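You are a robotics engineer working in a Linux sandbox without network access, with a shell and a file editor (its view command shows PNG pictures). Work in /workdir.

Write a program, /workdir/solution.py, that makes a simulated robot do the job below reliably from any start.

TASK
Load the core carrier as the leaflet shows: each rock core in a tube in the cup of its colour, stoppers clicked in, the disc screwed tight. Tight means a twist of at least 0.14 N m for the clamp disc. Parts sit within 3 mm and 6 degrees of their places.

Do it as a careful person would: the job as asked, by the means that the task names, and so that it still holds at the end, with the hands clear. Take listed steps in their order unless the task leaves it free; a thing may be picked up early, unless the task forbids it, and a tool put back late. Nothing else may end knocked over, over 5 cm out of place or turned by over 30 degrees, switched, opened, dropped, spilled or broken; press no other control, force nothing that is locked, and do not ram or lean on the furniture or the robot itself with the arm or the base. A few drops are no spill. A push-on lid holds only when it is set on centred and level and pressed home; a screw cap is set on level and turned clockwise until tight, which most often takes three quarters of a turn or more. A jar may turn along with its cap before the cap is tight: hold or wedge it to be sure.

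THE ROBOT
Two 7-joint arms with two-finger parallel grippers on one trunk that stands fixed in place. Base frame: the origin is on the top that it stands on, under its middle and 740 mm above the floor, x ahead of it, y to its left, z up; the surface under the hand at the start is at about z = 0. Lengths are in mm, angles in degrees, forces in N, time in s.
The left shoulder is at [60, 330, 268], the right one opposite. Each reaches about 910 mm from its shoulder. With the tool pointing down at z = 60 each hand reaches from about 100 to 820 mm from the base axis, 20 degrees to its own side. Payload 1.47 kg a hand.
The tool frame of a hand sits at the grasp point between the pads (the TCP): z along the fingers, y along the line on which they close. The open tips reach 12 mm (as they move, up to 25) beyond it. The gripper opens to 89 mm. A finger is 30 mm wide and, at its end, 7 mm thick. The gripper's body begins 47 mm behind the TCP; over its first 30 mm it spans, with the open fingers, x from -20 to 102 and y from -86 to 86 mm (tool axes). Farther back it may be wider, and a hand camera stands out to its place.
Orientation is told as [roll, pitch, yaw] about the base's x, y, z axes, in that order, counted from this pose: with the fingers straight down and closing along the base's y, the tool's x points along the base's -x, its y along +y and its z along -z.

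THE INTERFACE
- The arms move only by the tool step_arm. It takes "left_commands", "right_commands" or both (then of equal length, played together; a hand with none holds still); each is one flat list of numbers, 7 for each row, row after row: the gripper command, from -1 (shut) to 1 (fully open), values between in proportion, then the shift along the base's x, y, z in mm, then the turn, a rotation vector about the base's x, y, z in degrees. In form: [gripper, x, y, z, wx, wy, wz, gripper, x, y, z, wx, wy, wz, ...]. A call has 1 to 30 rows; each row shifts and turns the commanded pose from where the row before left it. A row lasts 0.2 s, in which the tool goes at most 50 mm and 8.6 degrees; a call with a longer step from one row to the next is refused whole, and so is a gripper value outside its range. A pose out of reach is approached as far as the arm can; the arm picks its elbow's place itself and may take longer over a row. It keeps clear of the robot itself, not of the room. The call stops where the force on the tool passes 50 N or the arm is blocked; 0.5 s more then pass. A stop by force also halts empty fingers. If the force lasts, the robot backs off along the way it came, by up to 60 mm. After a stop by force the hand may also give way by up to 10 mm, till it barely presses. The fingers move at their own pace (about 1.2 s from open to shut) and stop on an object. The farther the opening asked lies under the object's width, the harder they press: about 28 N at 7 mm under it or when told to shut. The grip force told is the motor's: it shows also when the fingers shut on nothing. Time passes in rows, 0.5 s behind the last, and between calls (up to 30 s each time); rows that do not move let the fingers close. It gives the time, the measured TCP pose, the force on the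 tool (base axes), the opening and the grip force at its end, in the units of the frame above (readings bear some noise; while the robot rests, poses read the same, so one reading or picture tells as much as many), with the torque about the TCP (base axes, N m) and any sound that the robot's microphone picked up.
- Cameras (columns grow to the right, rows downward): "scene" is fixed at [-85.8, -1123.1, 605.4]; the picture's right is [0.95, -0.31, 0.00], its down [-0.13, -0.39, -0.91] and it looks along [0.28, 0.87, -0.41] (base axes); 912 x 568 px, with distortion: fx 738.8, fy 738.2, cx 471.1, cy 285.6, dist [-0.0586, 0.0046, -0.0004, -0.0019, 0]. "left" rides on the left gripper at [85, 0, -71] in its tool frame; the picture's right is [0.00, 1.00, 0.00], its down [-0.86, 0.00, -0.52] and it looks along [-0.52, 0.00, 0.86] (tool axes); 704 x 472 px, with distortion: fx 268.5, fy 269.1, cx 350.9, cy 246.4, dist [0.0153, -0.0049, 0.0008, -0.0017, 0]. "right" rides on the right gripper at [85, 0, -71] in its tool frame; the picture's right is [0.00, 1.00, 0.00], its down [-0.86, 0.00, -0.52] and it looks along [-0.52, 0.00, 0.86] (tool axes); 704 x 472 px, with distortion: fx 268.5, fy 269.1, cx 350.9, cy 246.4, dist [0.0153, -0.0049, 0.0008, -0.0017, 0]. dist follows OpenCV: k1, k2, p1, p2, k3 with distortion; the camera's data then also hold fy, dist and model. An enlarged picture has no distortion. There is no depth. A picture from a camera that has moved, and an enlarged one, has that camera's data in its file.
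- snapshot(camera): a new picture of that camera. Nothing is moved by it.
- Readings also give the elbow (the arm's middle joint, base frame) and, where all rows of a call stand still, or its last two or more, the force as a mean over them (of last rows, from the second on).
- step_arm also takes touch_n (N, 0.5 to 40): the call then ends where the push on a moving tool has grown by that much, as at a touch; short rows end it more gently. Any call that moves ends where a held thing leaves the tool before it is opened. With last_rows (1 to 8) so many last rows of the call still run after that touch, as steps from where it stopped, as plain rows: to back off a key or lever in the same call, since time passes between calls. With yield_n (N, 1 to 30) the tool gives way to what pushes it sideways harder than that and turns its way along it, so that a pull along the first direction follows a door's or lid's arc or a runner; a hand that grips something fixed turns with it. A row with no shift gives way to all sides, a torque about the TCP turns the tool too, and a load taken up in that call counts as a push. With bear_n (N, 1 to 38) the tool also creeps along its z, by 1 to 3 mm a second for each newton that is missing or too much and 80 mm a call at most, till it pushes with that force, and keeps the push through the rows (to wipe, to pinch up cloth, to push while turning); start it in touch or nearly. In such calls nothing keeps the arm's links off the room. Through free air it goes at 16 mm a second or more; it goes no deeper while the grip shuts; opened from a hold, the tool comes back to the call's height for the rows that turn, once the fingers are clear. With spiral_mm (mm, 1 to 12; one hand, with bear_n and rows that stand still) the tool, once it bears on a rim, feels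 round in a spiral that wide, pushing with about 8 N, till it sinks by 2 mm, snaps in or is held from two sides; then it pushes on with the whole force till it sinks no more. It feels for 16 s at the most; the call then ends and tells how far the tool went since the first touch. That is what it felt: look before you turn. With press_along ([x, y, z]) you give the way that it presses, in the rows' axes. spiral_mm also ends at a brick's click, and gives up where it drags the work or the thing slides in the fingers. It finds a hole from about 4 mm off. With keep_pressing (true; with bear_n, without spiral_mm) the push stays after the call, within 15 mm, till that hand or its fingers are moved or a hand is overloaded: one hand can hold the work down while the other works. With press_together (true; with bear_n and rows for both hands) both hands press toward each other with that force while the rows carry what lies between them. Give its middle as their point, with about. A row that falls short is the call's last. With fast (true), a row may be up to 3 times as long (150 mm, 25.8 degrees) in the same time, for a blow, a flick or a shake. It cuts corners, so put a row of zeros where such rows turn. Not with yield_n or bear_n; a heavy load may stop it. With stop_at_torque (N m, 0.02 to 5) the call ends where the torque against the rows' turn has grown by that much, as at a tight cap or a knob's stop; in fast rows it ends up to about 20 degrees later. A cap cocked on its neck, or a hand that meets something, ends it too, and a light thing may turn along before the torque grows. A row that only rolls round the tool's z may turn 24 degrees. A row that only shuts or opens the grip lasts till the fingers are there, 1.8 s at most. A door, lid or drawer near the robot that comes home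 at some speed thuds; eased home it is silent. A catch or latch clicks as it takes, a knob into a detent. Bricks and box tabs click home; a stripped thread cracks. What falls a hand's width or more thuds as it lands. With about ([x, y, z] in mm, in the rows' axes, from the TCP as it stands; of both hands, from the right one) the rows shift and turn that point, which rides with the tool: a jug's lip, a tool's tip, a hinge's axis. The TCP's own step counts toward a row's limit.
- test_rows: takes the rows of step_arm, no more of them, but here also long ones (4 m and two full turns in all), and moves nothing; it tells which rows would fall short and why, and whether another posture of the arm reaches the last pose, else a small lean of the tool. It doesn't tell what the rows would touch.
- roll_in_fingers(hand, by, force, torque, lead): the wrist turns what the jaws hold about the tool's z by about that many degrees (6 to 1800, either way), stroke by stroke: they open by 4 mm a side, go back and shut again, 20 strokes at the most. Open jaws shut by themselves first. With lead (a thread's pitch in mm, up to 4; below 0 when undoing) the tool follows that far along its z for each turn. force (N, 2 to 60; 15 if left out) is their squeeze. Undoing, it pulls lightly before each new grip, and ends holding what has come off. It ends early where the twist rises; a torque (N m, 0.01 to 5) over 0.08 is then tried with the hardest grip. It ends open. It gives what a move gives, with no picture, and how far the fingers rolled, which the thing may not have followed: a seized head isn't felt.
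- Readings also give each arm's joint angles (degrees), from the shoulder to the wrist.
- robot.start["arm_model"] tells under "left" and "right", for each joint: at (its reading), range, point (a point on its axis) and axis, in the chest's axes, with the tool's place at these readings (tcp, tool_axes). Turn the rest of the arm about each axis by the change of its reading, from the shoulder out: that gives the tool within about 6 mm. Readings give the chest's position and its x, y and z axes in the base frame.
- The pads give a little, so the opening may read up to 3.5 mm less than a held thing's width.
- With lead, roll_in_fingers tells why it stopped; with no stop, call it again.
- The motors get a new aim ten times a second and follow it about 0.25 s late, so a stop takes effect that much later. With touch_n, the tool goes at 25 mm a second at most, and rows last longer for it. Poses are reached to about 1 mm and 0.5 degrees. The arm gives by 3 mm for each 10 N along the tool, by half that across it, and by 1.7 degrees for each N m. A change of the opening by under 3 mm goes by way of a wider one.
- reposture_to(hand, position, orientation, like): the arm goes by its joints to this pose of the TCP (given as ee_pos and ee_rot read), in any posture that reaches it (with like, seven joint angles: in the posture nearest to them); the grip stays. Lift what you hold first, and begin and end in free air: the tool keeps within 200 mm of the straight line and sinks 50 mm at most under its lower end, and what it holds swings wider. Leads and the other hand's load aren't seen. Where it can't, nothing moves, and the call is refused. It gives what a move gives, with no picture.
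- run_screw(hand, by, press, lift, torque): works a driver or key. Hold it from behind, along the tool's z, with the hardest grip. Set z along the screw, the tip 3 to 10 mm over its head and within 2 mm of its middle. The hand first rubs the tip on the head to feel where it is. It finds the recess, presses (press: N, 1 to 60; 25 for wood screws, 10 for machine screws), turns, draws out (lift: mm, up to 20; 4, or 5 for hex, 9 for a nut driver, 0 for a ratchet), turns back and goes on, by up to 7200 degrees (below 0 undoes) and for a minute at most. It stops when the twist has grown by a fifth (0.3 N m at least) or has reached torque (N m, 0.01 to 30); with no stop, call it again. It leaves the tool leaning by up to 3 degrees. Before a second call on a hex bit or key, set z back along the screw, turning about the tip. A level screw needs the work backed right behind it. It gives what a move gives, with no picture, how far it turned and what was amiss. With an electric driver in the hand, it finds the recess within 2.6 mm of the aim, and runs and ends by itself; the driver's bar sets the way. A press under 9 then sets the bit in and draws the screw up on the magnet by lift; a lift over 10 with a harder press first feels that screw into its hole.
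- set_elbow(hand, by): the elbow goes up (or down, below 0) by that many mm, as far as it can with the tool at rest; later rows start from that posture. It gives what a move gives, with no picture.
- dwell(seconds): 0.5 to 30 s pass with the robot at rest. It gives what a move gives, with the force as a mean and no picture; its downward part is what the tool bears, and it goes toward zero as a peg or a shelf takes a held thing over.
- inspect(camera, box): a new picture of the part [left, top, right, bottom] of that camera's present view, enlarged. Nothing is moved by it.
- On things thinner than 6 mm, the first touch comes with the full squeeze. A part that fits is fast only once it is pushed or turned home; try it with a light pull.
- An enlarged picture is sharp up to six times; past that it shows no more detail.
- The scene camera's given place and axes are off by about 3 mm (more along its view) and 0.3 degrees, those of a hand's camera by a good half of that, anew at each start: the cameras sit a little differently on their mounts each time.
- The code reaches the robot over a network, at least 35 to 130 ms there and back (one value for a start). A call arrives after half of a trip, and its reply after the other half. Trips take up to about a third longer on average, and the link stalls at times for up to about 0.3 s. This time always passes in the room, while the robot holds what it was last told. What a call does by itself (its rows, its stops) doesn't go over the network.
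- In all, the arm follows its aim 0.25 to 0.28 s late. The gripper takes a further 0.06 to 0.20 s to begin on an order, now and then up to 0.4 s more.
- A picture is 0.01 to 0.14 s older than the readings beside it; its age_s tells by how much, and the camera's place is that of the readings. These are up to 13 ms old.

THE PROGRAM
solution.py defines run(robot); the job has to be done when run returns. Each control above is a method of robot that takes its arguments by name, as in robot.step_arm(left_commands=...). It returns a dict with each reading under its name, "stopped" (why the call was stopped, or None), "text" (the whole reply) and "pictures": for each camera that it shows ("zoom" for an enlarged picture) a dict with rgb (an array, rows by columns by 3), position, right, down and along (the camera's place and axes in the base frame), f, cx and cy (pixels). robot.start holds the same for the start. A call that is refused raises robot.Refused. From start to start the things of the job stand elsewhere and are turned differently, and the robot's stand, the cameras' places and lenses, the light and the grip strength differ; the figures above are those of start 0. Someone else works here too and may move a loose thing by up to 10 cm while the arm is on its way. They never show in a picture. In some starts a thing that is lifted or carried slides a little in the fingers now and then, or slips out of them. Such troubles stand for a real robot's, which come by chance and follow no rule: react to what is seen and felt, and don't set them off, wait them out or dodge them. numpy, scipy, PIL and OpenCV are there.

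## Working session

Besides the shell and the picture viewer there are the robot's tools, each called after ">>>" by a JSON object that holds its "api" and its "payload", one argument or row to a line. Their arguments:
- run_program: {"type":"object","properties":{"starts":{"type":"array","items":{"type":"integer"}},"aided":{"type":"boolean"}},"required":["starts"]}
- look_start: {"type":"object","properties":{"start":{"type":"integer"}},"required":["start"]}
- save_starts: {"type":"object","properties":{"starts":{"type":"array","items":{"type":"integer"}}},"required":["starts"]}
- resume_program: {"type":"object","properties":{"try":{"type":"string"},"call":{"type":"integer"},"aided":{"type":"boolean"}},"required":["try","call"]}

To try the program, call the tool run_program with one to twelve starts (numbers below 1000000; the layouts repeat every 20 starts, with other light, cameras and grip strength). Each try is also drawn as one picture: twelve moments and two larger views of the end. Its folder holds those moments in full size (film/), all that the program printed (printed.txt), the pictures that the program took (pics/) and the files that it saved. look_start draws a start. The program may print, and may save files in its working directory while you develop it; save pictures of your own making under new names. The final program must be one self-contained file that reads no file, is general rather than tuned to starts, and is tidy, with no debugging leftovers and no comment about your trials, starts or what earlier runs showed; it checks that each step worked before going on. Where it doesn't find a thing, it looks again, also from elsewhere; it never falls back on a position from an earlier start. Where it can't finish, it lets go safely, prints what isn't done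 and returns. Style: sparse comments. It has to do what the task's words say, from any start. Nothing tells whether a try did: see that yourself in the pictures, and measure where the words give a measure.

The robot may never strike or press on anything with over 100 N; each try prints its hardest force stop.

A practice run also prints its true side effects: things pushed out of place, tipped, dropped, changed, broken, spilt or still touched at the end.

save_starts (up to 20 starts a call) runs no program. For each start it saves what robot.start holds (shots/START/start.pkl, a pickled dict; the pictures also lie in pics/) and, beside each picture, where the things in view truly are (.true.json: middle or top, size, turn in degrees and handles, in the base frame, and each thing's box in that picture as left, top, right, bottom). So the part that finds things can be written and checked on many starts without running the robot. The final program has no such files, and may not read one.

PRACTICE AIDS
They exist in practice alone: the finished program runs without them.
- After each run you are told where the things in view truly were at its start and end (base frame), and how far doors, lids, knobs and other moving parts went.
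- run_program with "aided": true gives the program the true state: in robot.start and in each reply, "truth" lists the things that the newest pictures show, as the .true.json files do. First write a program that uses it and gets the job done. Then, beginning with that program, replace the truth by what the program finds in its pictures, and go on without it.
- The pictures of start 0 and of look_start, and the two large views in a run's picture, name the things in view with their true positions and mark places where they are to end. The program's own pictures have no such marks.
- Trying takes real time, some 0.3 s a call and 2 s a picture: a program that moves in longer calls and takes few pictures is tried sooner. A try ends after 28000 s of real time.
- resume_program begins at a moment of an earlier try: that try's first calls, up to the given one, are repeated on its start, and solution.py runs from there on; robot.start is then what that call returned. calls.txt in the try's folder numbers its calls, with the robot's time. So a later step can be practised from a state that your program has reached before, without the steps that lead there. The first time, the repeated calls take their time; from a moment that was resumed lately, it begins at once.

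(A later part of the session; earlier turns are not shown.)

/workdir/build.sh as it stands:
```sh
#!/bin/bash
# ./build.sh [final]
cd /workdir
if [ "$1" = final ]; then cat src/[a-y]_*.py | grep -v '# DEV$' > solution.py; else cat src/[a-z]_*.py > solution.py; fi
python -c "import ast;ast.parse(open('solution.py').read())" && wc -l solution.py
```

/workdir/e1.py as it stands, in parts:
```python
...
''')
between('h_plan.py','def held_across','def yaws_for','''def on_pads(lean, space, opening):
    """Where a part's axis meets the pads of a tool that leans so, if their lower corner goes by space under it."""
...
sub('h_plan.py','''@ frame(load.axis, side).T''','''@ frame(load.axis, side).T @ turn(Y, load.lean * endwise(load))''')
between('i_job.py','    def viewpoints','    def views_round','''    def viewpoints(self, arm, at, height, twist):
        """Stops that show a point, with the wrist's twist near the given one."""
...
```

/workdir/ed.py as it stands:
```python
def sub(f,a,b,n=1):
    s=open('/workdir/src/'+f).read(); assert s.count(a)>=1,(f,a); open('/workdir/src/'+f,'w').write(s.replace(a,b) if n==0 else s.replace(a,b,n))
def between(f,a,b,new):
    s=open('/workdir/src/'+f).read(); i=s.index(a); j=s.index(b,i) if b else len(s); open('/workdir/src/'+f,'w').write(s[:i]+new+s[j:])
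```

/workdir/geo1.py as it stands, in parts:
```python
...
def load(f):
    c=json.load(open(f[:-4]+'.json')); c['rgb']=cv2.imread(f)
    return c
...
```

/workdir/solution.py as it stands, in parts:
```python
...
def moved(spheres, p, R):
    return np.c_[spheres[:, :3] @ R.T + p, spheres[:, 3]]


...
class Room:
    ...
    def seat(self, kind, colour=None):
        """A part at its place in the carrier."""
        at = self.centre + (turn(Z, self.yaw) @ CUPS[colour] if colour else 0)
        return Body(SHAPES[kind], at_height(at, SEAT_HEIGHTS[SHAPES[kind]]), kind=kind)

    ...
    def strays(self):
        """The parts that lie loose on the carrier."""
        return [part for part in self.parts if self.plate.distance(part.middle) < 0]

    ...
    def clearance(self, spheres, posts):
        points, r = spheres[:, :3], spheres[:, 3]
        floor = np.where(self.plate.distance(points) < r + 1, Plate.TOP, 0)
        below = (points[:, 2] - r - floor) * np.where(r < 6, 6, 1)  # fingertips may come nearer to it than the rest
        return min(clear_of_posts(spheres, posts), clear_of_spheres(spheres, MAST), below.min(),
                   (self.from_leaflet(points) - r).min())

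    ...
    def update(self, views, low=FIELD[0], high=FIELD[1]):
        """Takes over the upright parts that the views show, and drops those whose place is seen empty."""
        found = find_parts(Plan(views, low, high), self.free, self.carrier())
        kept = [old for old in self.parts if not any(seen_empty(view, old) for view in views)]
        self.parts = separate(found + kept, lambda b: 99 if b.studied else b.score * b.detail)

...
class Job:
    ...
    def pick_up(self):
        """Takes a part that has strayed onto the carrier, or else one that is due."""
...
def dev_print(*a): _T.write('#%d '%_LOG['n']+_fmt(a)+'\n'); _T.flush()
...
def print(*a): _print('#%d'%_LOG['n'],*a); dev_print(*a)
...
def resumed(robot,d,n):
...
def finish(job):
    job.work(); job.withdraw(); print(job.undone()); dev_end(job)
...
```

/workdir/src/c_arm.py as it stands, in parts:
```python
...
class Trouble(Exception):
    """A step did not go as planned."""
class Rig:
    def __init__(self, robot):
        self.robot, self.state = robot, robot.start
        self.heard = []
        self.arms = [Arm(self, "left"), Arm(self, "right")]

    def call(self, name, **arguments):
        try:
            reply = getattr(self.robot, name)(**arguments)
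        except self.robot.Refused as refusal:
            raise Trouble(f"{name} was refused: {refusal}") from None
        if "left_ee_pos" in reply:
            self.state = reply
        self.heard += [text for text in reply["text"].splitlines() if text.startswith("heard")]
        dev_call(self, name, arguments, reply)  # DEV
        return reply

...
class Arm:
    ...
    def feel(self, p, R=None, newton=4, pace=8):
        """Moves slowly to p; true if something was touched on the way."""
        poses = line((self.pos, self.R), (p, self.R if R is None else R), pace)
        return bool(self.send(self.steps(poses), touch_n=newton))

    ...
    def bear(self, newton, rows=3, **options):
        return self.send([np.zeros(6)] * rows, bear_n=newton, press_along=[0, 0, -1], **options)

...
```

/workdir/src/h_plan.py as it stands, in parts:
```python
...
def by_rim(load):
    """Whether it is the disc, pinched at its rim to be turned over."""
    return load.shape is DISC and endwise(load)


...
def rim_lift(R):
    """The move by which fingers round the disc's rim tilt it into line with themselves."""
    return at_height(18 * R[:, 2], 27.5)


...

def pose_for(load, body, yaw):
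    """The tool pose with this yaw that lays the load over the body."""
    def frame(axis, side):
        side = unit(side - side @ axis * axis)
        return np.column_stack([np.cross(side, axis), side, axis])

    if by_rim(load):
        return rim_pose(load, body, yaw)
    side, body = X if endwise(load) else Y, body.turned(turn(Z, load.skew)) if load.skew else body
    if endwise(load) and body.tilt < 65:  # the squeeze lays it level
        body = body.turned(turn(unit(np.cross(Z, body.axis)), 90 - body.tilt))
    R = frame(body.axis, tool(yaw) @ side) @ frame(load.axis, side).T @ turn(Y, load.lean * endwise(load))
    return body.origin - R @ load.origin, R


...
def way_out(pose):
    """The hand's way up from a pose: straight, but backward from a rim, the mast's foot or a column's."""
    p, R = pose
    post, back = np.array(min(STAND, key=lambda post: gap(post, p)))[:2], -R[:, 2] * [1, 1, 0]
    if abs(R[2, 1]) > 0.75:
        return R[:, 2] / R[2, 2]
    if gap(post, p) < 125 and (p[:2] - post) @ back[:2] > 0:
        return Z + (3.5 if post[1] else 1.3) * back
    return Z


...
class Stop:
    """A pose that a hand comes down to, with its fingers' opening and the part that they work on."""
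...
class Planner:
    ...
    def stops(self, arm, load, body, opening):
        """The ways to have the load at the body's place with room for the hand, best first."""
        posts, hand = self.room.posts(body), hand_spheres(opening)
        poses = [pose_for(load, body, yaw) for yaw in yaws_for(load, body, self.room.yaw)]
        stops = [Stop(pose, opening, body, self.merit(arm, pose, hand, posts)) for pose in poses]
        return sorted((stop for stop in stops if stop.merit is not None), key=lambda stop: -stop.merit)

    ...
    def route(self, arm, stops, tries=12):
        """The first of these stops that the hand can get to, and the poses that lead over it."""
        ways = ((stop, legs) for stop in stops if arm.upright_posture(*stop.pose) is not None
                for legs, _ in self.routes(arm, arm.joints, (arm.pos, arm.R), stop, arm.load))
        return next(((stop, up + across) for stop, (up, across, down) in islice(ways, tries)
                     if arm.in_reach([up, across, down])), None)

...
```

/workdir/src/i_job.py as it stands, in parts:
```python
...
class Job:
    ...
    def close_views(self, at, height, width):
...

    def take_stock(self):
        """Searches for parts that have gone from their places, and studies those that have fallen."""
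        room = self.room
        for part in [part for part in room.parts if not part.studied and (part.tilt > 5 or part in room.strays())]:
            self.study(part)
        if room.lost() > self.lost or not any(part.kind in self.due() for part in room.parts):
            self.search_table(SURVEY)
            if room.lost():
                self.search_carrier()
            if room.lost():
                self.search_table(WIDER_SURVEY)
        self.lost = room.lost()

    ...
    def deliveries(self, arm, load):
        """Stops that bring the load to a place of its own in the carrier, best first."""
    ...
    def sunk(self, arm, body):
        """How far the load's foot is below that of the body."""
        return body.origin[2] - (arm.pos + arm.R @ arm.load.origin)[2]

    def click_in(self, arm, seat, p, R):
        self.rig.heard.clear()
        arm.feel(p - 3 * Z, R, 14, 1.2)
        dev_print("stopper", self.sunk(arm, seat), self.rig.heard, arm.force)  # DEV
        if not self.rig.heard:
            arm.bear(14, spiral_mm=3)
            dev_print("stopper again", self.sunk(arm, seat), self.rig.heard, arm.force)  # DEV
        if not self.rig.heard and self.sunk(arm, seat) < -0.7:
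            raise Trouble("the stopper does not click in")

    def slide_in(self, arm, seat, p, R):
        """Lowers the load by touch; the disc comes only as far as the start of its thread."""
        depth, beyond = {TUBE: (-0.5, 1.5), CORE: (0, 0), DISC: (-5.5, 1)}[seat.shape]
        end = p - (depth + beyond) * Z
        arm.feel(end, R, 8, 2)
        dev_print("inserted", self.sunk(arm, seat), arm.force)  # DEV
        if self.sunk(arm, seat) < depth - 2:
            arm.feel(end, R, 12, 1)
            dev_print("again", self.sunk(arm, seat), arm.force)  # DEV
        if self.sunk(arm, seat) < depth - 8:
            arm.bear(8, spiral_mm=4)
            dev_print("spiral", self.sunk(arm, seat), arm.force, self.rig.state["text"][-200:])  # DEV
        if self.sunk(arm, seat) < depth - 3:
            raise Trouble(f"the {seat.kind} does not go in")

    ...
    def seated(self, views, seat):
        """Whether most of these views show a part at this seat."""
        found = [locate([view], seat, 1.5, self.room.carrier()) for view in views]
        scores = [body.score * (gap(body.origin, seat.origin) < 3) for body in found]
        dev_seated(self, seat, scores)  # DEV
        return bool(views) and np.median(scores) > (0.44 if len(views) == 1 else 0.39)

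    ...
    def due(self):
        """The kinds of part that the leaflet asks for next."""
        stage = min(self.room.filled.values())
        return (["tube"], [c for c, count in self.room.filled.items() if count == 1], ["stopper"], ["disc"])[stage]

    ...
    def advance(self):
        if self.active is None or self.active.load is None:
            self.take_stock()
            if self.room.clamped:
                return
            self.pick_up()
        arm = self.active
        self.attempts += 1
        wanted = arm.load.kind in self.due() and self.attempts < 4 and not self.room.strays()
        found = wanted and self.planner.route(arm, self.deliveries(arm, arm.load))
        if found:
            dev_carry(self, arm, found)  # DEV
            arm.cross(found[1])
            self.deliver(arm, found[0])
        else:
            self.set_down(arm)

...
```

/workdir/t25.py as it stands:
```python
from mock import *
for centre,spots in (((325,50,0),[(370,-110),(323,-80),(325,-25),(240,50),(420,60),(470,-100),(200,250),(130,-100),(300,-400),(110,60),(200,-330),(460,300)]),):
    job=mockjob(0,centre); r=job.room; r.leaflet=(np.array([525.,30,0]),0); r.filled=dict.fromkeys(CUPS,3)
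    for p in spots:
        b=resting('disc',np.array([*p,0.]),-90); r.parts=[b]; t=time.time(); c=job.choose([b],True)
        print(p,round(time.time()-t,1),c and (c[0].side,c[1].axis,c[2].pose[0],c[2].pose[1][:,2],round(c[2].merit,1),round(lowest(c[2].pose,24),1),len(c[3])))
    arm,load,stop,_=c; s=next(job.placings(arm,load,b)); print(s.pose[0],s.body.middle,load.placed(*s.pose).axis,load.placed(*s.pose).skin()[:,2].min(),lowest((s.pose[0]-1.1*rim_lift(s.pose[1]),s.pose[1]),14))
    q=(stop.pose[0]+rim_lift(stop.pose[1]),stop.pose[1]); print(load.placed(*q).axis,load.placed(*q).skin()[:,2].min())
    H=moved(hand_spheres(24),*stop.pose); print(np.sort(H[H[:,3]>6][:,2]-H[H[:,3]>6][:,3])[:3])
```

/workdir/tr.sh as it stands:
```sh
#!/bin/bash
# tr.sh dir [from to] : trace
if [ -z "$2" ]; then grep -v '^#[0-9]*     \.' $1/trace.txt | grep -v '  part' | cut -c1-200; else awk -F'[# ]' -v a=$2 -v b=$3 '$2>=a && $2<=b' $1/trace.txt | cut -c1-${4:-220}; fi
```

```bash
cd /workdir && python - <<'E'
from ed import *
sub('h_plan.py','''def pose_for(load, body, yaw):''','''def rim_exit(p, R):
    """The poses by which the fingers lay the lifted disc down and come out from under its rim."""
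    low = p - 1.1 * rim_lift(R)
    return (low, R), (low - 30 * R[:, 2], R)


def pose_for(load, body, yaw):''')
sub('h_plan.py','''    if abs(R[2, 1]) > 0.75:
''','''    if abs(R[2, 1]) > 0.75 and p[2] < 42:
''')
sub('h_plan.py','''        stops = [Stop(pose, opening, body, self.merit''','''        if by_rim(load) and body.upright:
            poses = [pose for pose in poses if self.room.clearance(moved(hand, *rim_exit(*pose)[1]), posts) > 15]
        stops = [Stop(pose, opening, body, self.merit''')
sub('i_job.py','''        if by_rim(load):
            arm.feel(p - 1.1 * rim_lift(R), R, 4, 4)
            arm.feel(arm.pos - 30 * R[:, 2], R, 8, 4)
''','''        for pose in rim_exit(p, R) if by_rim(load) else ():
            arm.feel(*pose, 4, 4)
''')
sub('c_arm.py','self.heard = []','self.heard = set()')
sub('c_arm.py','''        self.heard += [text for text in reply["text"].splitlines() if text.startswith("heard")]
''','''        for text in reply["text"].splitlines():
            if text.startswith("heard: "):
                self.heard.update(text.removeprefix("heard: ").split(", "))
''')
between('i_job.py','    def click_in(','    def slide_in(','''    def click_in(self, arm, seat, p, R):
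        heard = self.rig.heard
        heard.discard("snap")
        arm.feel(p - 3 * Z, R, 14, 1.2)
        dev_print("stopper", self.sunk(arm, seat), self.rig.heard, arm.force)  # DEV
        if "snap" not in heard:
            arm.bear(14, spiral_mm=3)
            dev_print("stopper again", self.sunk(arm, seat), self.rig.heard, arm.force)  # DEV
        if "snap" not in heard and self.sunk(arm, seat) < -0.7:
            raise Trouble("the stopper does not click in")

''')
sub('i_job.py','''    def take_stock(self):
        """Searches for parts that have gone from their places, and studies those that have fallen."""
        room = self.room
''','''    def recount_stoppers(self):
        room = self.room
        self.rig.heard.discard("pop")
        views = self.close_views(room.centre + 45 * Z, 170, 200)
        for colour, count in room.filled.items():
            if count == 3 and not self.seated(views, room.seat("stopper", colour)):
                room.filled[colour] = 2

    def take_stock(self):
        """Searches for parts that have gone from their places, and studies those that have fallen."""
        room = self.room
        if "pop" in self.rig.heard:
            self.recount_stoppers()
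''')
sub('i_job.py','''        wanted = arm.load.kind in self.due() and self.attempts < 4 and not self.room.strays()
        found = wanted and self.planner.route(arm, self.deliveries(arm, arm.load))
''','''        in_order = not self.room.strays() and "pop" not in self.rig.heard
        wanted = in_order and arm.load.kind in self.due() and self.attempts < 4
        found = wanted and self.planner.route(arm, self.deliveries(arm, arm.load))
''')
E
python --version; python t25.py; ./build.sh && echo "def run(robot): finish(resumed(robot,'055_start217',1096))" >> solution.py; grep -h "stopper again" runs/0[345]*/trace.txt | head
```

```text
Python 3.13.15
(370, -110) 0.1 ('right', array([0., 1., 0.]), array([ 395.08, -153.44,   33.6 ]), array([-0.41,  0.72, -0.56]), np.float64(9.0), np.float64(3.1), 16)
(323, -80) 0.1 ('right', array([0., 1., 0.]), array([ 348.08, -123.44,   33.6 ]), array([-0.41,  0.72, -0.56]), np.float64(9.0), np.float64(3.1), 16)
(325, -25) 0.5 ('right', array([0., 1., 0.]), array([360.47, -60.47,  33.6 ]), array([-0.59,  0.59, -0.56]), np.float64(9.0), np.float64(3.1), 19)
(240, 50) 2.6 None
(420, 60) 0.2 ('left', array([-0., -1., -0.]), array([420.  , 110.16,  33.6 ]), array([-0.  , -0.83, -0.56]), np.float64(8.8), np.float64(3.1), 19)
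(470, -100) 0.1 ('right', array([0., 1., 0.]), array([ 457.02, -148.45,   33.6 ]), array([ 0.21,  0.8 , -0.56]), np.float64(8.8), np.float64(3.1), 20)
(200, 250) 0.4 ('left', array([-0., -1., -0.]), array([212.98, 298.45,  33.6 ]), array([-0.21, -0.8 , -0.56]), np.float64(9.0), np.float64(3.1), 17)
(130, -100) 0.1 ('right', array([0., 1., 0.]), array([ 173.44, -125.08,   33.6 ]), array([-0.72,  0.41, -0.56]), np.float64(9.0), np.float64(3.1), 17)
(300, -400) 0.1 ('right', array([0., 1., 0.]), array([ 274.92, -443.44,   33.6 ]), array([ 0.41,  0.72, -0.56]), np.float64(9.0), np.float64(3.1), 22)
(110, 60) 5.0 None
(200, -330) 0.2 ('right', array([0., 1., 0.]), array([ 187.02, -378.45,   33.6 ]), array([ 0.21,  0.8 , -0.56]), np.float64(9.0), np.float64(3.1), 20)
(460, 300) 0.1 ('left', array([-0., -1., -0.]), array([460.  , 350.16,  33.6 ]), array([-0.  , -0.83, -0.56]), np.float64(9.0), np.float64(3.1), 19)
[334.91 200.09  61.15] [310. 225.  12.] [-0.4   0.4   0.83] 2.6703480214562383 4.485329782399404
[ 0.    0.56 -0.83] 2.37187745733182
[11.14 11.17 11.21]
2133 solution.py
```

>>> {"api": "resume_program", "payload": {
  "try": "055_start217",
  "call": 1096,
  "aided": true
}}

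```text
start 217: the program ran to its end; ended at 1528 s after 124 calls; force stops 0; side effects: cc clamp was dropped, not set down; picture: runs/057_start217/film.png
truly, at the start (base frame, mm): core tube middle [215.0, 305.0, 29.0], turned -94.0 degrees; red rock core middle [405.0, -70.0, 22.0], turned -104.0 degrees; core tube middle [424.0, 112.0, 29.0], turned -171.0 degrees; black rock core middle [253.0, -288.0, 22.0], turned -5.0 degrees; core tube middle [255.0, 360.0, 29.0], turned 65.0 degrees; white rock core middle [99.0, -173.0, 22.0], turned -176.0 degrees; core tube middle [222.0, 19.0, 29.0], turned -104.0 degrees; green rock core middle [362.0, -32.0, 22.0], turned 2.0 degrees; tube stopper middle [351.0, 348.0, 10.0], turned -166.0 degrees; tube stopper middle [391.0, 172.0, 10.0], turned -51.0 degrees; tube stopper middle [385.0, 290.0, 10.0], turned -129.0 degrees; tube stopper middle [149.0, -43.0, 10.0], turned 22.0 degrees; clamp disc middle [254.0, -97.0, 12.0], turned 45.0 degrees; core carrier leaflet middle [613.0, 36.0, 133.0], turned -91.0 degrees
truly, at the end (base frame, mm): core tube middle [350.0, 25.0, 35.0], turned -112.0 degrees; red rock core middle [350.0, 24.0, 32.0], turned -30.0 degrees; core tube middle [350.0, 75.0, 35.0], turned -173.0 degrees; core tube middle [299.0, 75.0, 35.0], turned -10.0 degrees; white rock core middle [299.0, 75.0, 32.0], turned -118.0 degrees; core tube middle [300.0, 25.0, 35.0], turned -104.0 degrees; green rock core middle [299.0, 25.0, 32.0], turned 80.0 degrees; tube stopper middle [350.0, 25.0, 67.0], turned 148.0 degrees; tube stopper middle [299.0, 75.0, 67.0], turned -35.0 degrees; tube stopper middle [300.0, 25.0, 67.0], turned -82.0 degrees; tube stopper middle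 [350.0, 75.0, 67.0], turned -7.0 degrees; clamp disc middle [325.0, 50.0, 88.0], turned -154.0 degrees
#1185 Trying again: the disc is not as it was
#1220 []
#1220 END {'black': 3, 'white': 3, 'green': 3, 'red': 3} True 1528.0 cpu 8
```

```bash
cd /workdir && ./tr.sh runs/057_start217 1166 1200 200 | cut -c1-200; ./build.sh && echo "def run(robot): finish(resumed(robot,'055_start212',2559))" >> solution.py
```

```text
#1166 held disc 0.89 seen [-1.89  0.    0.19] [0. 0. 0.] 0.89
#1167     . step_a r 1  1384.30 [ 275.3 -142.2  126. ] [  56.2    0.  -104.9] F [ 0.5  0.6 -1. ] 4.0 [ 38 -30  42 171 -54  48  44]  
#1169     . step_a r 8 {'touch_n': 3} 1387.70 [ 277.1 -138.4   65.8] [  56.2    0.  -104.9] F [ 0.2  0.6 -1.3] 4.0 [ 24  -6  53 166 -75  54  68]  
#1170     . step_a r 7 {'touch_n': 2} 1389.70 [ 274.6 -142.4   60.6] [  55.7   -0.3 -104.8] F [-0.1  0.4 -1.2] 4.0 [ 24  -5  53 166 -76  54  69]  
#1171     . step_a r 1  1391.30 [ 274.6 -142.4   60.5] [  55.7   -0.3 -104.8] F [-0.9 -0.1 -0.4] 14.0 [ 24  -5  53 166 -76  54  69]  
#1172     . step_a r 9 {'touch_n': 4} 1393.70 [ 261.2 -137.    30. ] [  56.2    0.1 -105. ] F [-0.2  0.4 -0.4] 14.0 [ 26  11  53 163 -82  66  79]  
#1173     . step_a r 8 {'touch_n': 4} 1396.00 [ 235.2 -130.5   47.8] [  56.2    0.  -104.9] F [-0.2 -0.1 -0.2] 14.0 [ 28   4  58 164 -71  63  75]  
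#1173 STATE saved
#1175     . step_a r 6  1398.50 [ 234.6 -129.9  233.1] [  55.6    0.1 -104.9] F [-0.2 -0.2  0.3] 14.0 [ 55 -48  34 164 -33  67  19]  
#1176     . repost r 0 {'hand': 'right'} 1400.00 [ 235.1 -130.9  230.1] [  56.4    0.1 -105. ] F [ 0.1  0.2 -0.4] 14.0 [ 91 -38   3 162 -51  84  37]  
#1178 option right disc [ 310. -150.    0.] 17.20 [ 0.  0. -1.] -150.15 True True
#1179     . step_a r 11  1403.20 [ 311.1 -149.    96.5] [  -0.2    0.  -149.9] F [ 0.3 -0.7  0.9] 14.0 [ 78 -24 -45 158 -25  42  24]  
#1180     . step_a r 1  1404.70 [ 310.9 -149.    96.5] [  -0.2    0.1 -149.9] F [-0.9 -0.3 -0.3] 46.8 [ 77 -24 -45 158 -25  42  24]  
#1181     . step_a r 1  1405.50 [ 309.7 -150.3   99. ] [  -0.2    0.1 -150.4] F [0.3 0.2 0.4] 46.8 [ 77 -25 -44 159 -26  43  25]  
#1182     . step_a r 1  1406.40 [ 309.7 -150.2   99. ] [  -0.2    0.1 -150.4] F [ 0.6  0.7 -0.1] 46.8 [ 77 -25 -44 159 -26  43  25]  
#1184     . step_a r 1  1407.60 [ 309.7 -150.2   99. ] [  -0.2    0.1 -150.4] F [0.6 0.5 1. ] 46.8 [ 77 -25 -44 159 -26  43  25]  
#1185 recognise disc [ 318.2 -156.2   12. ] [('disc', 0, 0.88), ('disc', 180, 0.29)]
#1185 hover disc [ 318.62 -156.1     0.  ] 0.88 disc err [ 0.49  0.39 -0.  ]
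#1185 Trying again: the disc is not as it was
#1185 STATE saved
#1187 option right disc [ 318.62 -156.1     0.  ] 17.20 [ 0.  0. -1.] -150.15 True True
#1188     . step_a r 2  1409.60 [ 318.1 -155.6   97.2] [   0.2   -0.1 -149.9] F [-0.4  0.  -0.2] 46.8 [ 77 -24 -46 158 -26  42  23]  
#1189     . step_a r 1  1410.50 [ 318.2 -155.4   97.5] [   0.3   -0.1 -149.9] F [-0.1 -0.9 -0.7] 46.8 [ 77 -24 -45 158 -26  42  23]  
#1190     . step_a r 1  1411.30 [ 318.4 -156.9   98.5] [  -0.2    0.1 -150.4] F [-0.6 -0.9  0.2] 46.8 [ 76 -25 -46 158 -26  42  23]  
#1191     . step_a r 1  1412.10 [ 318.4 -156.9   98.5] [  -0.2    0.1 -150.4] F [ 0.5  0.  -0.4] 46.8 [ 76 -24 -46 158 -26  42  23]  
#1193     . step_a r 1  1413.40 [ 318.4 -156.9   98.5] [  -0.2    0.1 -150.4] F [-1.   0.8  0.4] 46.8 [ 76 -24 -46 158 -26  42  23]  
#1194 recognise disc [ 318.62 -156.1    12.  ] [('disc', 0, 0.88), ('disc', 180, 0.28)]
#1194 hover disc [ 318.6  -156.12    0.  ] 0.88 disc err [ 0.46  0.4  -0.  ]
#1195     . step_a r 9 {'touch_n': 5} 1417.00 [ 318.1 -156.5   31.9] [  -0.2   -0.1 -149.9] F [ 0.   0.1 -0.1] 46.8 [ 87  -7 -56 161 -14  24  14]  
#1196     . step_a r 1  1417.80 [ 318.2 -156.3   32.1] [  -0.2   -0.1 -149.9] F [ 0.6 -0.1 -0.4] 46.8 [ 87  -7 -56 161 -14  24  14]  
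#1197 down disc [ 318.82 -155.58    0.  ] 0.80 disc err [ 0.92  0.05 -0.  ]
#1198     . step_a r 1  1418.90 [ 319.2 -154.7   31.6] [   0.3   -0.2 -149.9] F [-0.5 -0.4  0. ] 46.8 [ 87  -6 -56 161 -14  24  14]  
#1199     . step_a r 1  1419.80 [ 319.2 -155.9   31.8] [  -0.2   -0.1 -150.4] F [-0.2  0.6  0.5] 46.8 [ 87  -7 -56 161 -14  24  14]  
#1200     . step_a r 1  1421.20 [ 319.3 -156.    31.8] [  -0.2   -0.1 -150.4] F [ 0.3  0.3 -0.5] 31.8 [ 87  -7 -56 161 -14  24  14]  
2133 solution.py
```

>>> {"api": "resume_program", "payload": {
  "try": "055_start212",
  "call": 2559,
  "aided": true
}}

```text
start 212: the program ran to its end; ended at 3194 s after 125 calls; force stops 0; side effects: none; picture: runs/058_start212/film.png
truly, at the start (base frame, mm): core tube middle [374.0, 135.0, 29.0], turned -21.0 degrees; red rock core middle [452.0, -86.0, 22.0], turned 53.0 degrees; core tube middle [461.0, 93.0, 29.0], turned 34.0 degrees; black rock core middle [107.0, 20.0, 22.0], turned -96.0 degrees; core tube middle [152.0, -142.0, 29.0], turned 175.0 degrees; white rock core middle [409.0, 1.0, 22.0], turned -120.0 degrees; core tube middle [181.0, 160.0, 29.0], turned -36.0 degrees; green rock core middle [205.0, -180.0, 22.0], turned 72.0 degrees; tube stopper middle [166.0, 253.0, 10.0], turned 56.0 degrees; tube stopper middle [174.0, 330.0, 10.0], turned -48.0 degrees; tube stopper middle [359.0, 267.0, 10.0], turned -168.0 degrees; tube stopper middle [185.0, 8.0, 10.0], turned 139.0 degrees; clamp disc middle [291.0, -75.0, 12.0], turned -65.0 degrees; core carrier leaflet middle [607.0, 29.0, 133.0], turned -92.0 degrees
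truly, at the end (base frame, mm): core tube middle [300.0, 24.0, 35.0], turned -14.0 degrees; red rock core middle [350.0, 25.0, 32.0], turned 129.0 degrees; core tube middle [351.0, 75.0, 35.0], turned 49.0 degrees; core tube middle [300.0, 75.0, 35.0], turned -110.0 degrees; core tube middle [350.0, 24.0, 35.0], turned -163.0 degrees; green rock core middle [299.0, 24.0, 32.0], turned 38.0 degrees; tube stopper middle [350.0, 24.0, 67.0], turned 41.0 degrees; tube stopper middle [300.0, 75.0, 67.0], turned -93.0 degrees; tube stopper middle [300.0, 24.0, 67.0], turned -9.0 degrees; tube stopper middle [351.0, 75.0, 67.0], turned 109.0 degrees; clamp disc middle [325.0, 50.0, 88.0], turned 8.0 degrees
#2650 Trying again: the disc is not as it was
#2684 []
#2684 END {'black': 3, 'white': 3, 'green': 3, 'red': 3} True 3193.9 cpu 10
```

```bash
cd /workdir && python - <<'E'
from ed import *
sub('i_job.py','''        for pose in rim_exit(p, R) if by_rim(load) else ():
            arm.feel(*pose, 4, 4)
''','''        if by_rim(load):
            for pose in rim_exit(p, R):
                arm.feel(*pose, 4, 4)
''')
E
grep -n "STATE saved\|Trying" runs/056_start217/trace.txt; sed -n '1175,1180p;$p' runs/056_start217/calls.txt | cut -c1-150; head -3 runs/056_start217/calls.txt | cut -c1-150
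```

```text
58:#1174 STATE saved
93:#1210 STATE saved
1175 1400.4 s test_rows
1176 1400.6 s test_rows
1177 1403.8 s step_arm
1178 1405.2 s step_arm
1179 1406.1 s step_arm
1180 1406.9 s step_arm
1213 1532.3 s reposture_to
1 0.8 s step_arm
2 1.7 s step_arm
3 4.7 s reposture_to
```

```bash
cd /workdir && ./build.sh && cat >> solution.py <<'E'
def run(robot):
    job=resumed(robot,'056_start217',1174)
    for _ in range(3):
        try: job.pick_up(); break
        except Trouble as t: print(t)
    job.rig.heard.add('pop'); finish(job)
E
```

```text
2134 solution.py
```

>>> {"api": "resume_program", "payload": {
  "try": "056_start217",
  "call": 1177,
  "aided": true
}}

```text
start 217: the program ran to its end; ended at 1686 s after 163 calls; force stops 0; side effects: cc clamp was dropped, not set down; picture: runs/059_start217/film.png
truly, at the start (base frame, mm): core tube middle [215.0, 305.0, 29.0], turned -94.0 degrees; red rock core middle [405.0, -70.0, 22.0], turned -104.0 degrees; core tube middle [424.0, 112.0, 29.0], turned -171.0 degrees; black rock core middle [253.0, -288.0, 22.0], turned -5.0 degrees; core tube middle [255.0, 360.0, 29.0], turned 65.0 degrees; white rock core middle [99.0, -173.0, 22.0], turned -176.0 degrees; core tube middle [222.0, 19.0, 29.0], turned -104.0 degrees; green rock core middle [362.0, -32.0, 22.0], turned 2.0 degrees; tube stopper middle [351.0, 348.0, 10.0], turned -166.0 degrees; tube stopper middle [391.0, 172.0, 10.0], turned -51.0 degrees; tube stopper middle [385.0, 290.0, 10.0], turned -129.0 degrees; tube stopper middle [149.0, -43.0, 10.0], turned 22.0 degrees; clamp disc middle [254.0, -97.0, 12.0], turned 45.0 degrees; core carrier leaflet middle [613.0, 36.0, 133.0], turned -91.0 degrees
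truly, at the end (base frame, mm): core tube middle [350.0, 75.0, 35.0], turned -173.0 degrees; black rock core middle [350.0, 75.0, 32.0], turned 11.0 degrees; core tube middle [299.0, 75.0, 35.0], turned -10.0 degrees; white rock core middle [299.0, 75.0, 32.0], turned -118.0 degrees; core tube middle [299.0, 25.0, 35.0], turned -104.0 degrees; green rock core middle [300.0, 24.0, 32.0], turned 80.0 degrees; tube stopper middle [350.0, 25.0, 67.0], turned 148.0 degrees; tube stopper middle [299.0, 75.0, 67.0], turned -35.0 degrees; tube stopper middle [299.0, 25.0, 67.0], turned -113.0 degrees; tube stopper middle [350.0, 75.0, 67.0], turned -7.0 degrees; clamp disc middle [325.0, 50.0, 88.0], turned 102.0 degrees
#1337 []
#1337 END {'black': 3, 'white': 3, 'green': 3, 'red': 3} True 1686.4 cpu 13
```

```bash
cd /workdir && ./build.sh final && awk 'length>120' solution.py | wc -l; grep -n -i "dev\b\|dev_\|DEV\|truth\|open(\|pickle\|trial\|start [0-9]" solution.py; python -m pyflakes solution.py 2>&1 | head; cp solution.py final_4.py; md5sum final_4.py; sed -n 1,330p solution.py | head -125; grep -n "print(" solution.py
```

```text
2016 solution.py
0
python3.13: No module named pyflakes
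0e4d18cf54f077eef09970d791740e6a  final_4.py
"""Loads the core carrier: tubes, rock cores, stoppers, then the clamp disc."""
import copy
from dataclasses import dataclass, field, replace
from itertools import islice, product

import cv2
import numpy as np
from scipy import ndimage, optimize
from scipy.spatial import ConvexHull
from scipy.spatial.transform import Rotation

X, Y, Z = np.eye(3)
DOWN = np.diag([-1.0, 1.0, -1.0])


# ---------------------------------------------------------------- geometry

def turn(axis, degrees):
    return Rotation.from_rotvec(np.asarray(axis) * degrees, degrees=True).as_matrix()


def rotvec(R):
    return Rotation.from_matrix(R).as_rotvec(degrees=True)


def unit(v):
    return v / (np.linalg.norm(v, axis=-1, keepdims=True) + 1e-12)


def wrap(degrees):
    return (degrees + 180) % 360 - 180


def bearing(v):
    return np.degrees(np.arctan2(v[1], v[0]))


def heading(degrees):
    return np.array([np.cos(np.radians(degrees)), np.sin(np.radians(degrees)), 0.0])


def at_height(p, z):
    return np.array([p[0], p[1], z], float)


def gap(a, b):
    return float(np.hypot(a[0] - b[0], a[1] - b[1]))


def tool(yaw, lean=0.0):
    """Tool axes, pointing down; a positive lean brings the camera over the TCP."""
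    return turn(Z, yaw) @ turn(Y, lean) @ DOWN


def yaw_of(R):
    return bearing(R[:, 1]) - 90


def euler(R):
    return [float(v) for v in Rotation.from_matrix(R @ DOWN).as_euler("xyz", degrees=True)]


def tip_reach(opening):
    return float(np.interp(opening, [20, 28, 45, 60, 75, 89], [25.2, 25, 23.7, 21.4, 17.7, 12.2]))


def beads(a, b, radius, n):
    return np.c_[np.linspace(a, b, n), np.full(n, radius)]


def hand_spheres(opening):
    """The gripper's body and camera (the first 17) and its fingers, as spheres [x, y, z, r] in the tool frame."""
    tip, half = tip_reach(opening), opening / 2
    out = [beads([0, -36, -70], [0, 36, -70], 24, 4), beads([0, -25, -105], [0, 25, -105], 38, 2),
           beads([0, 0, -140], [-45, 0, -120], 36, 2), beads([0, 0, -180], [0, 0, -220], 40, 2),
           beads([75, 0, -96], [45, 0, -118], 16, 3), *(beads([82, y, -86], [99, y, -75], 15, 2) for y in (-10, 10))]
    for s in (-1, 1):
        out += [beads([x, s * (half + 4), tip - 3], [x, s * (half + 4), tip - 44], 4.5, 6)
                for x in (-11.5, -4, 4, 11.5)]
        out += [beads([x, s * (half + 10), tip - 13], [x, s * (half + 10), tip - 44], 5.5, 5)
                for x in (-4.5, 4.5)]
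        out.append(beads([0, s * (half + 15), tip - 50], [0, s * (48 + half * 0.55), -66], 14, 4))
    return np.vstack(out)


def moved(spheres, p, R):
    return np.c_[spheres[:, :3] @ R.T + p, spheres[:, 3]]


def lowest(pose, opening):
    spheres = moved(hand_spheres(opening), *pose)
    return (spheres[:, 2] - spheres[:, 3]).min()


def clear_of_posts(spheres, posts):
    """Least distance of the spheres to upright cylinders [x, y, r, top]."""
    if not len(posts):
        return np.inf
    posts = np.asarray(posts, float)
    side = np.linalg.norm(spheres[:, None, :2] - posts[:, :2], axis=2) - posts[:, 2]
    over = spheres[:, 2:3] - posts[:, 3]
    d = np.hypot(side.clip(0), over.clip(0)) + np.maximum(side, over).clip(None, 0)
    return float((d - spheres[:, 3:]).min())


def clear_of_spheres(a, b):
    d = np.linalg.norm(a[:, None, :3] - b[:, :3], axis=2)
    return float((d - a[:, 3:] - b[:, 3]).min())


# The robot's own stand: camera mast with its foot and bracket, and the arms' columns.
MAST = np.vstack([beads([0, 0, 130], [-290, 0, 1000], 21, 36), beads([50, 0, 125], [-90, 0, 125], 31, 7)])
STAND = [(0, 0, 54, 52), (0, 0, 40, 120)] + [post for y in (330, -330) for post in
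                                             ((60, y, 64, 12), (60, y, 47, 300), (0, y, 25, 50))]


def column(shoulder):
    """The lower part of an arm, with the berth that the other arm gives it."""
    return np.vstack([beads(at_height(shoulder, 0), at_height(shoulder, 200), 72, 6), [[*shoulder, 115]]])


# ---------------------------------------------------------------- arms

class Trouble(Exception):
    """A step did not go as planned."""
1979:                print(f"Trying again: {trouble}")
2004:                print(f"Trying again: {trouble}")
2016:    print("Not done: " + ", ".join(job.undone()) if job.undone() else "The carrier is loaded and clamped.")
```

>>> {"api": "run_program", "payload": {
  "starts": [131]
}}

```text
start 131: the program ran to its end; ended at 4950 s after 3156 calls; force stops 0; side effects: cc tube1 on the floor; picture: runs/060_start131/film.png
truly, at the start (base frame, mm): core tube middle [419.0, 108.0, 29.0], turned -6.0 degrees; red rock core middle [220.0, 243.0, 22.0], turned 17.0 degrees; core tube middle [159.0, 520.0, 29.0], turned -61.0 degrees; black rock core middle [228.0, 181.0, 22.0], turned -54.0 degrees; core tube middle [438.0, 408.0, 29.0], turned 106.0 degrees; white rock core middle [436.0, 234.0, 22.0], turned -132.0 degrees; core tube middle [301.0, 138.0, 29.0], turned -163.0 degrees; green rock core middle [446.0, -31.0, 22.0], turned -139.0 degrees; tube stopper middle [346.0, 394.0, 10.0], turned -64.0 degrees; tube stopper middle [446.0, 554.0, 10.0], turned 167.0 degrees; tube stopper middle [414.0, 483.0, 10.0], turned 34.0 degrees; tube stopper middle [374.0, 169.0, 10.0], turned -25.0 degrees; clamp disc middle [123.0, -46.0, 12.0], turned 70.0 degrees; core carrier leaflet middle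 [606.0, 232.0, 133.0], turned -91.0 degrees
truly, at the end (base frame, mm): core tube middle [350.0, 224.0, 35.0], turned 8.0 degrees; red rock core middle [220.0, 243.0, 22.0], turned 17.0 degrees; black rock core middle [228.0, 181.0, 22.0], turned -54.0 degrees; core tube middle [350.0, 275.0, 35.0], turned 136.0 degrees; white rock core middle [436.0, 234.0, 22.0], turned -132.0 degrees; core tube middle [299.0, 224.0, 35.0], turned -104.0 degrees; green rock core middle [446.0, -31.0, 22.0], turned -139.0 degrees; tube stopper middle [351.0, 392.0, 10.0], turned -65.0 degrees; tube stopper middle [446.0, 554.0, 10.0], turned 167.0 degrees; tube stopper middle [414.0, 483.0, 10.0], turned 34.0 degrees; tube stopper middle [374.0, 169.0, 10.0], turned -25.0 degrees; clamp disc middle [123.0, -46.0, 12.0], turned 70.0 degrees
Trying again: the tube slipped out of the fingers
Trying again: no tube is to be seen
Trying again: no tube is to be seen
Trying again: no tube is to be seen
Trying again: no tube is to be seen
Trying again: no tube is to be seen
Trying again: no tube is to be seen
Trying again: no tube is to be seen
Trying again: no tube is to be seen
Trying again: no tube is to be seen
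Trying again: no tube is to be seen
Trying again: no tube is to be seen
Trying again: no tube is to be seen
Trying again: no tube is to be seen
Trying again: no tube is to be seen
Trying again: no tube is to be seen
Trying again: no tube is to be seen
Trying again: no tube is to be seen
Trying again: no tube is to be seen
Trying again: no tube is to be seen
Not done: tube in the white cup, core in the black cup, core in the white cup, core in the green cup, core in the red cup, stopper in the black cup, stopper in the white cup, stopper in the green cup, stopper in the red cup, disc screwed tight
```

View /workdir/runs/060_start131/film.png

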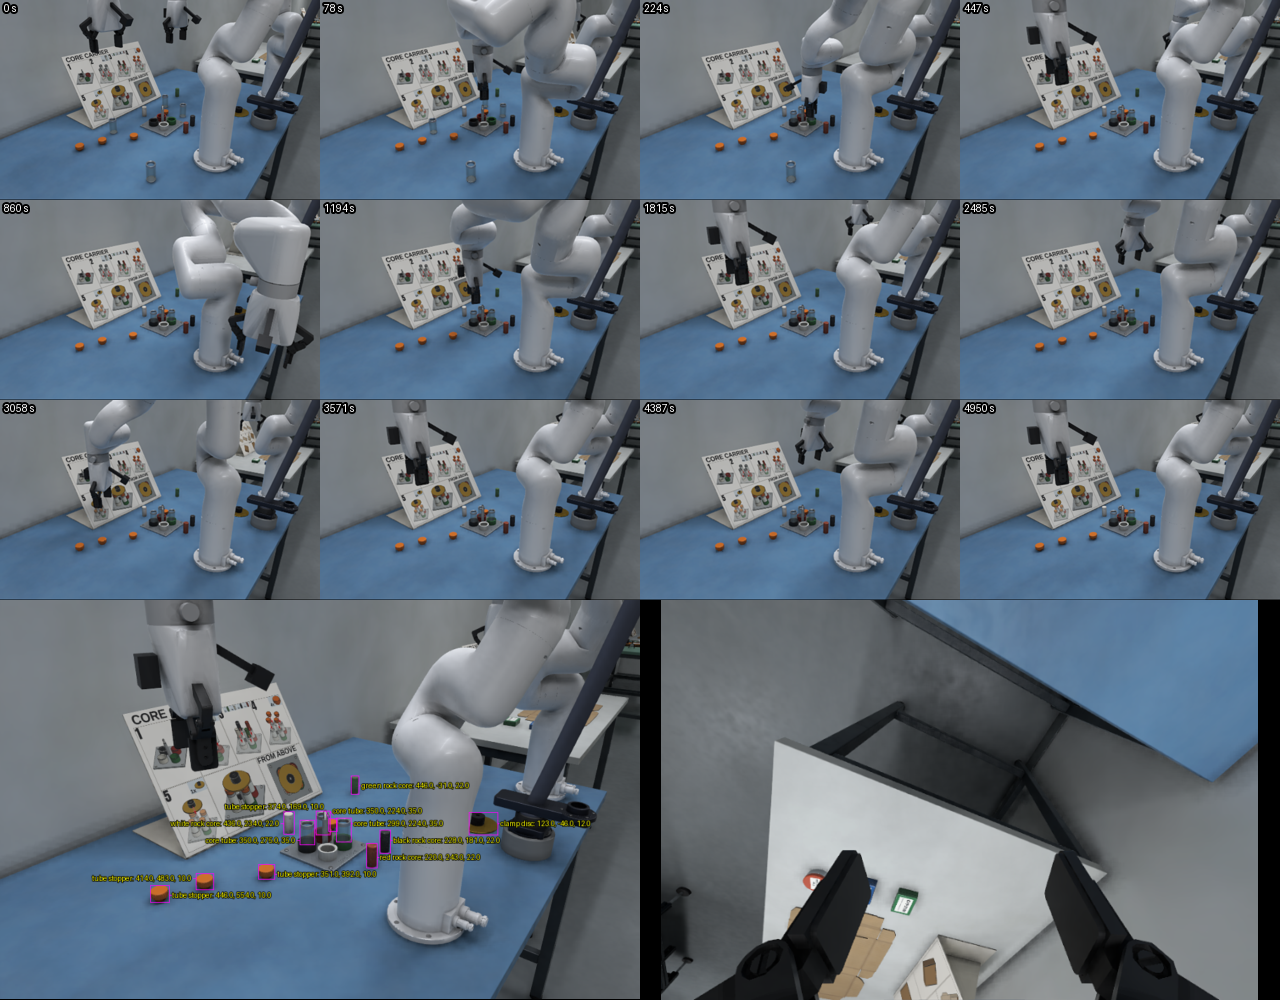

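```bash
cd /workdir; ls -la --time-style=full-iso runs/060_start131 | head -20; ls runs/060_start131/pics | wc -l; ls -l --time-style=full-iso runs/060_start131/pics | sed -n '2p;$p'; sed -n 95,215p runs/060_start131/calls.txt | cut -c1-120 | awk '{printf "%s | ", $0} END{print ""}'
```

```text
total 1568
drwxr-xr-x   4 agent agent    4096 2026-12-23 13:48:17.584014167 +0000 .
drwxr-xr-x 129 agent agent    4096 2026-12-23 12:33:10.891824082 +0000 ..
-rw-r--r--   1 agent agent   72084 1970-01-01 00:00:00.000000000 +0000 calls.txt
drwxr-xr-x   2 agent agent    4096 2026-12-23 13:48:15.328014072 +0000 film
-rw-r--r--   1 agent agent 1373721 1970-01-01 00:00:00.000000000 +0000 film.png
drwxr-xr-x   2 agent agent   36864 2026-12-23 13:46:18.048070520 +0000 pics
-rw-r--r--   1 agent agent     978 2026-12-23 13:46:34.408009815 +0000 printed.txt
-rw-r--r--   1 agent agent   96661 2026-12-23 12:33:10.898307289 +0000 solution.py
1010
-rw-r--r-- 1 agent agent    270 1970-01-01 00:00:00.000000000 +0000 000_left.json
-rw-r--r-- 1 agent agent 416459 1970-01-01 00:00:00.000000000 +0000 993_zoom.png
95 139.1 s step_arm | 96 141.3 s step_arm | 97 142.2 s step_arm | 98 143.0 s step_arm | 99 143.1 s inspect | 100 144.6 s step_arm | 101 144.8 s test_rows | 102 147.0 s step_arm | 103 148.2 s step_arm | 104 149.0 s step_arm | 105 149.1 s inspect | 106 150.9 s step_arm | 107 151.8 s step_arm | 108 152.6 s step_arm | 109 153.4 s step_arm | 110 154.2 s step_arm | 111 157.4 s step_arm | 112 159.0 s step_arm | 113 160.2 s step_arm | 114 161.0 s step_arm | 115 161.1 s inspect | 116 163.6 s test_rows | 117 164.8 s step_arm | 118 166.8 s reposture_to | 119 166.9 s test_rows | 120 167.0 s test_rows | 121 169.8 s step_arm | 122 170.8 s step_arm | 123 171.6 s step_arm | 124 172.4 s step_arm | 125 172.5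 s snapshot | 126 173.6 s step_arm | 127 173.7 s inspect | 128 175.3 s step_arm | 129 177.5 s step_arm | 130 178.3 s step_arm | 131 179.2 s step_arm | 132 179.2 s inspect | 133 180.9 s step_arm | 134 181.1 s test_rows | 135 183.5 s step_arm | 136 184.3 s step_arm | 137 185.2 s step_arm | 138 185.2 s inspect | 139 187.0 s step_arm | 140 187.9 s step_arm | 141 188.7 s step_arm | 142 189.5 s step_arm | 143 190.3 s step_arm | 144 191.2 s step_arm | 145 194.4 s step_arm | 146 196.0 s step_arm | 147 197.1 s step_arm | 148 197.9 s step_arm | 149 198.0 s inspect | 150 199.7 s test_rows | 151 199.9 s test_rows | 152 203.3 s step_arm | 153 204.3 s step_arm | 154 205.1 s step_arm | 155 206.0 s step_arm | 156 206.1 s snapshot | 157 207.2 s step_arm | 158 207.3 s inspect | 159 210.5 s step_arm | 160 211.4 s step_arm | 161 211.5 s inspect | 162 213.0 s step_arm | 163 213.2 s test_rows | 164 216.0 s step_arm | 165 216.8 s step_arm | 166 217.7 s step_arm | 167 217.8 s inspect | 168 219.8 s step_arm | 169 220.6 s step_arm | 170 224.1 s step_arm | 171 225.1 s step_arm | 172 226.1 s step_arm | 173 227.0 s step_arm | 174 227.1 s inspect | 175 227.9 s test_rows | 176 228.0 s test_rows | 177 231.5 s step_arm | 178 232.5 s step_arm | 179 233.3 s step_arm | 180 234.1 s step_arm | 181 234.2 s snapshot | 182 235.4 s step_arm | 183 235.5 s inspect | 184 236.9 s step_arm | 185 239.1 s step_arm | 186 239.9 s step_arm | 187 240.0 s inspect | 188 241.0 s step_arm | 189 242.4 s step_arm | 190 242.7 s test_rows | 191 247.3 s step_arm | 192 248.9 s step_arm | 193 249.0 s test_rows | 194 250.0 s step_arm | 195 251.7 s step_arm | 196 252.0 s test_rows | 197 255.8 s step_arm | 198 256.7 s step_arm | 199 256.8 s snapshot | 200 256.9 s test_rows | 201 258.8 s step_arm | 202 259.6 s step_arm | 203 259.7 s snapshot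 | 204 259.8 s test_rows | 205 260.7 s step_arm | 206 262.7 s reposture_to | 207 262.8 s test_rows | 208 265.2 s step_arm | 209 266.1 s step_arm | 210 266.2 s snapshot | 211 266.4 s test_rows | 212 268.3 s step_arm | 213 269.1 s step_arm | 214 269.2 s snapshot | 215 269.4 s test_rows | 
```

```bash
cd /workdir && cat > solution.py <<'E'
import numpy as np
def run(robot):
    s=robot.start
    print({k:s[k] for k in ('time_s','left_ee_pos','left_ee_rot','left_opening','stopped')}, [l for l in s['text'].split('\n') if l.startswith('heard')])
    for i in range(12):
        r=robot.snapshot(camera='scene')
        print(r.get('time_s'),[(np.round(t['centre']).tolist(),t.get('tilt')) for t in r.get('truth',[]) if t['name']=='core tube' and abs(t['centre'][2]-35)>1])
        robot.dwell(seconds=0.5 if i<6 else 1.5)
E
sed -n 186,193p runs/060_start131/calls.txt; sed -n '/^def find_table/,/^def /p' final_4.py
```

```text
186 239.9 s step_arm
187 240.0 s inspect
188 241.0 s step_arm
189 242.4 s step_arm
190 242.7 s test_rows
191 247.3 s step_arm
192 248.9 s step_arm
193 249.0 s test_rows
def find_table(plan):
    """The lines [a, b, c] that bound the table top, where a x + b y + c < 0."""
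    patches, _ = ndimage.label(ndimage.binary_opening(plan.bare(), iterations=2))
    largest = patches == np.bincount(patches[patches > 0], minlength=2).argmax()
    return ConvexHull(plan.grid[largest][:, :2]).equations


def find_leaflet(plan):
```

>>> {"api": "resume_program", "payload": {
  "try": "060_start131",
  "call": 191,
  "aided": true
}}

```text
start 131: the program ran to its end; ended at 268 s after 24 calls; force stops 0; side effects: cc tube1 on the floor; picture: runs/061_start131/film.png
truly, at the start (base frame, mm): core tube middle [419.0, 108.0, 29.0], turned -6.0 degrees; red rock core middle [220.0, 243.0, 22.0], turned 17.0 degrees; core tube middle [159.0, 520.0, 29.0], turned -61.0 degrees; black rock core middle [228.0, 181.0, 22.0], turned -54.0 degrees; core tube middle [438.0, 408.0, 29.0], turned 106.0 degrees; white rock core middle [436.0, 234.0, 22.0], turned -132.0 degrees; core tube middle [301.0, 138.0, 29.0], turned -163.0 degrees; green rock core middle [446.0, -31.0, 22.0], turned -139.0 degrees; tube stopper middle [346.0, 394.0, 10.0], turned -64.0 degrees; tube stopper middle [446.0, 554.0, 10.0], turned 167.0 degrees; tube stopper middle [414.0, 483.0, 10.0], turned 34.0 degrees; tube stopper middle [374.0, 169.0, 10.0], turned -25.0 degrees; clamp disc middle [123.0, -46.0, 12.0], turned 70.0 degrees; core carrier leaflet middle [606.0, 232.0, 133.0], turned -91.0 degrees
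truly, at the end (base frame, mm): core tube middle [350.0, 224.0, 35.0], turned 8.0 degrees; red rock core middle [220.0, 243.0, 22.0], turned 17.0 degrees; black rock core middle [228.0, 181.0, 22.0], turned -54.0 degrees; core tube middle [350.0, 275.0, 35.0], turned 136.0 degrees; white rock core middle [436.0, 234.0, 22.0], turned -132.0 degrees; core tube middle [299.0, 224.0, 35.0], turned -104.0 degrees; green rock core middle [446.0, -31.0, 22.0], turned -139.0 degrees; tube stopper middle [351.0, 392.0, 10.0], turned -65.0 degrees; tube stopper middle [446.0, 554.0, 10.0], turned 167.0 degrees; tube stopper middle [414.0, 483.0, 10.0], turned 34.0 degrees; tube stopper middle [374.0, 169.0, 10.0], turned -25.0 degrees; clamp disc middle [123.0, -46.0, 12.0], turned 70.0 degrees; core carrier leaflet middle [606.0, 232.0, 133.0], turned -91.0 degrees
{'time_s': 247.3, 'left_ee_pos': [302.3, 272.0, 135.2], 'left_ee_rot': [-0.3, -15.2, 135.3], 'left_opening': 0.0, 'stopped': 'stopped in row 17 (left hand): the held thing left the tool; the commanded pose is now the measured one'} []
None [([247.0, 656.0, 14.0], 90)]
None []
None []
None []
None []
None []
None []
None []
None []
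None []
None []
None []
```

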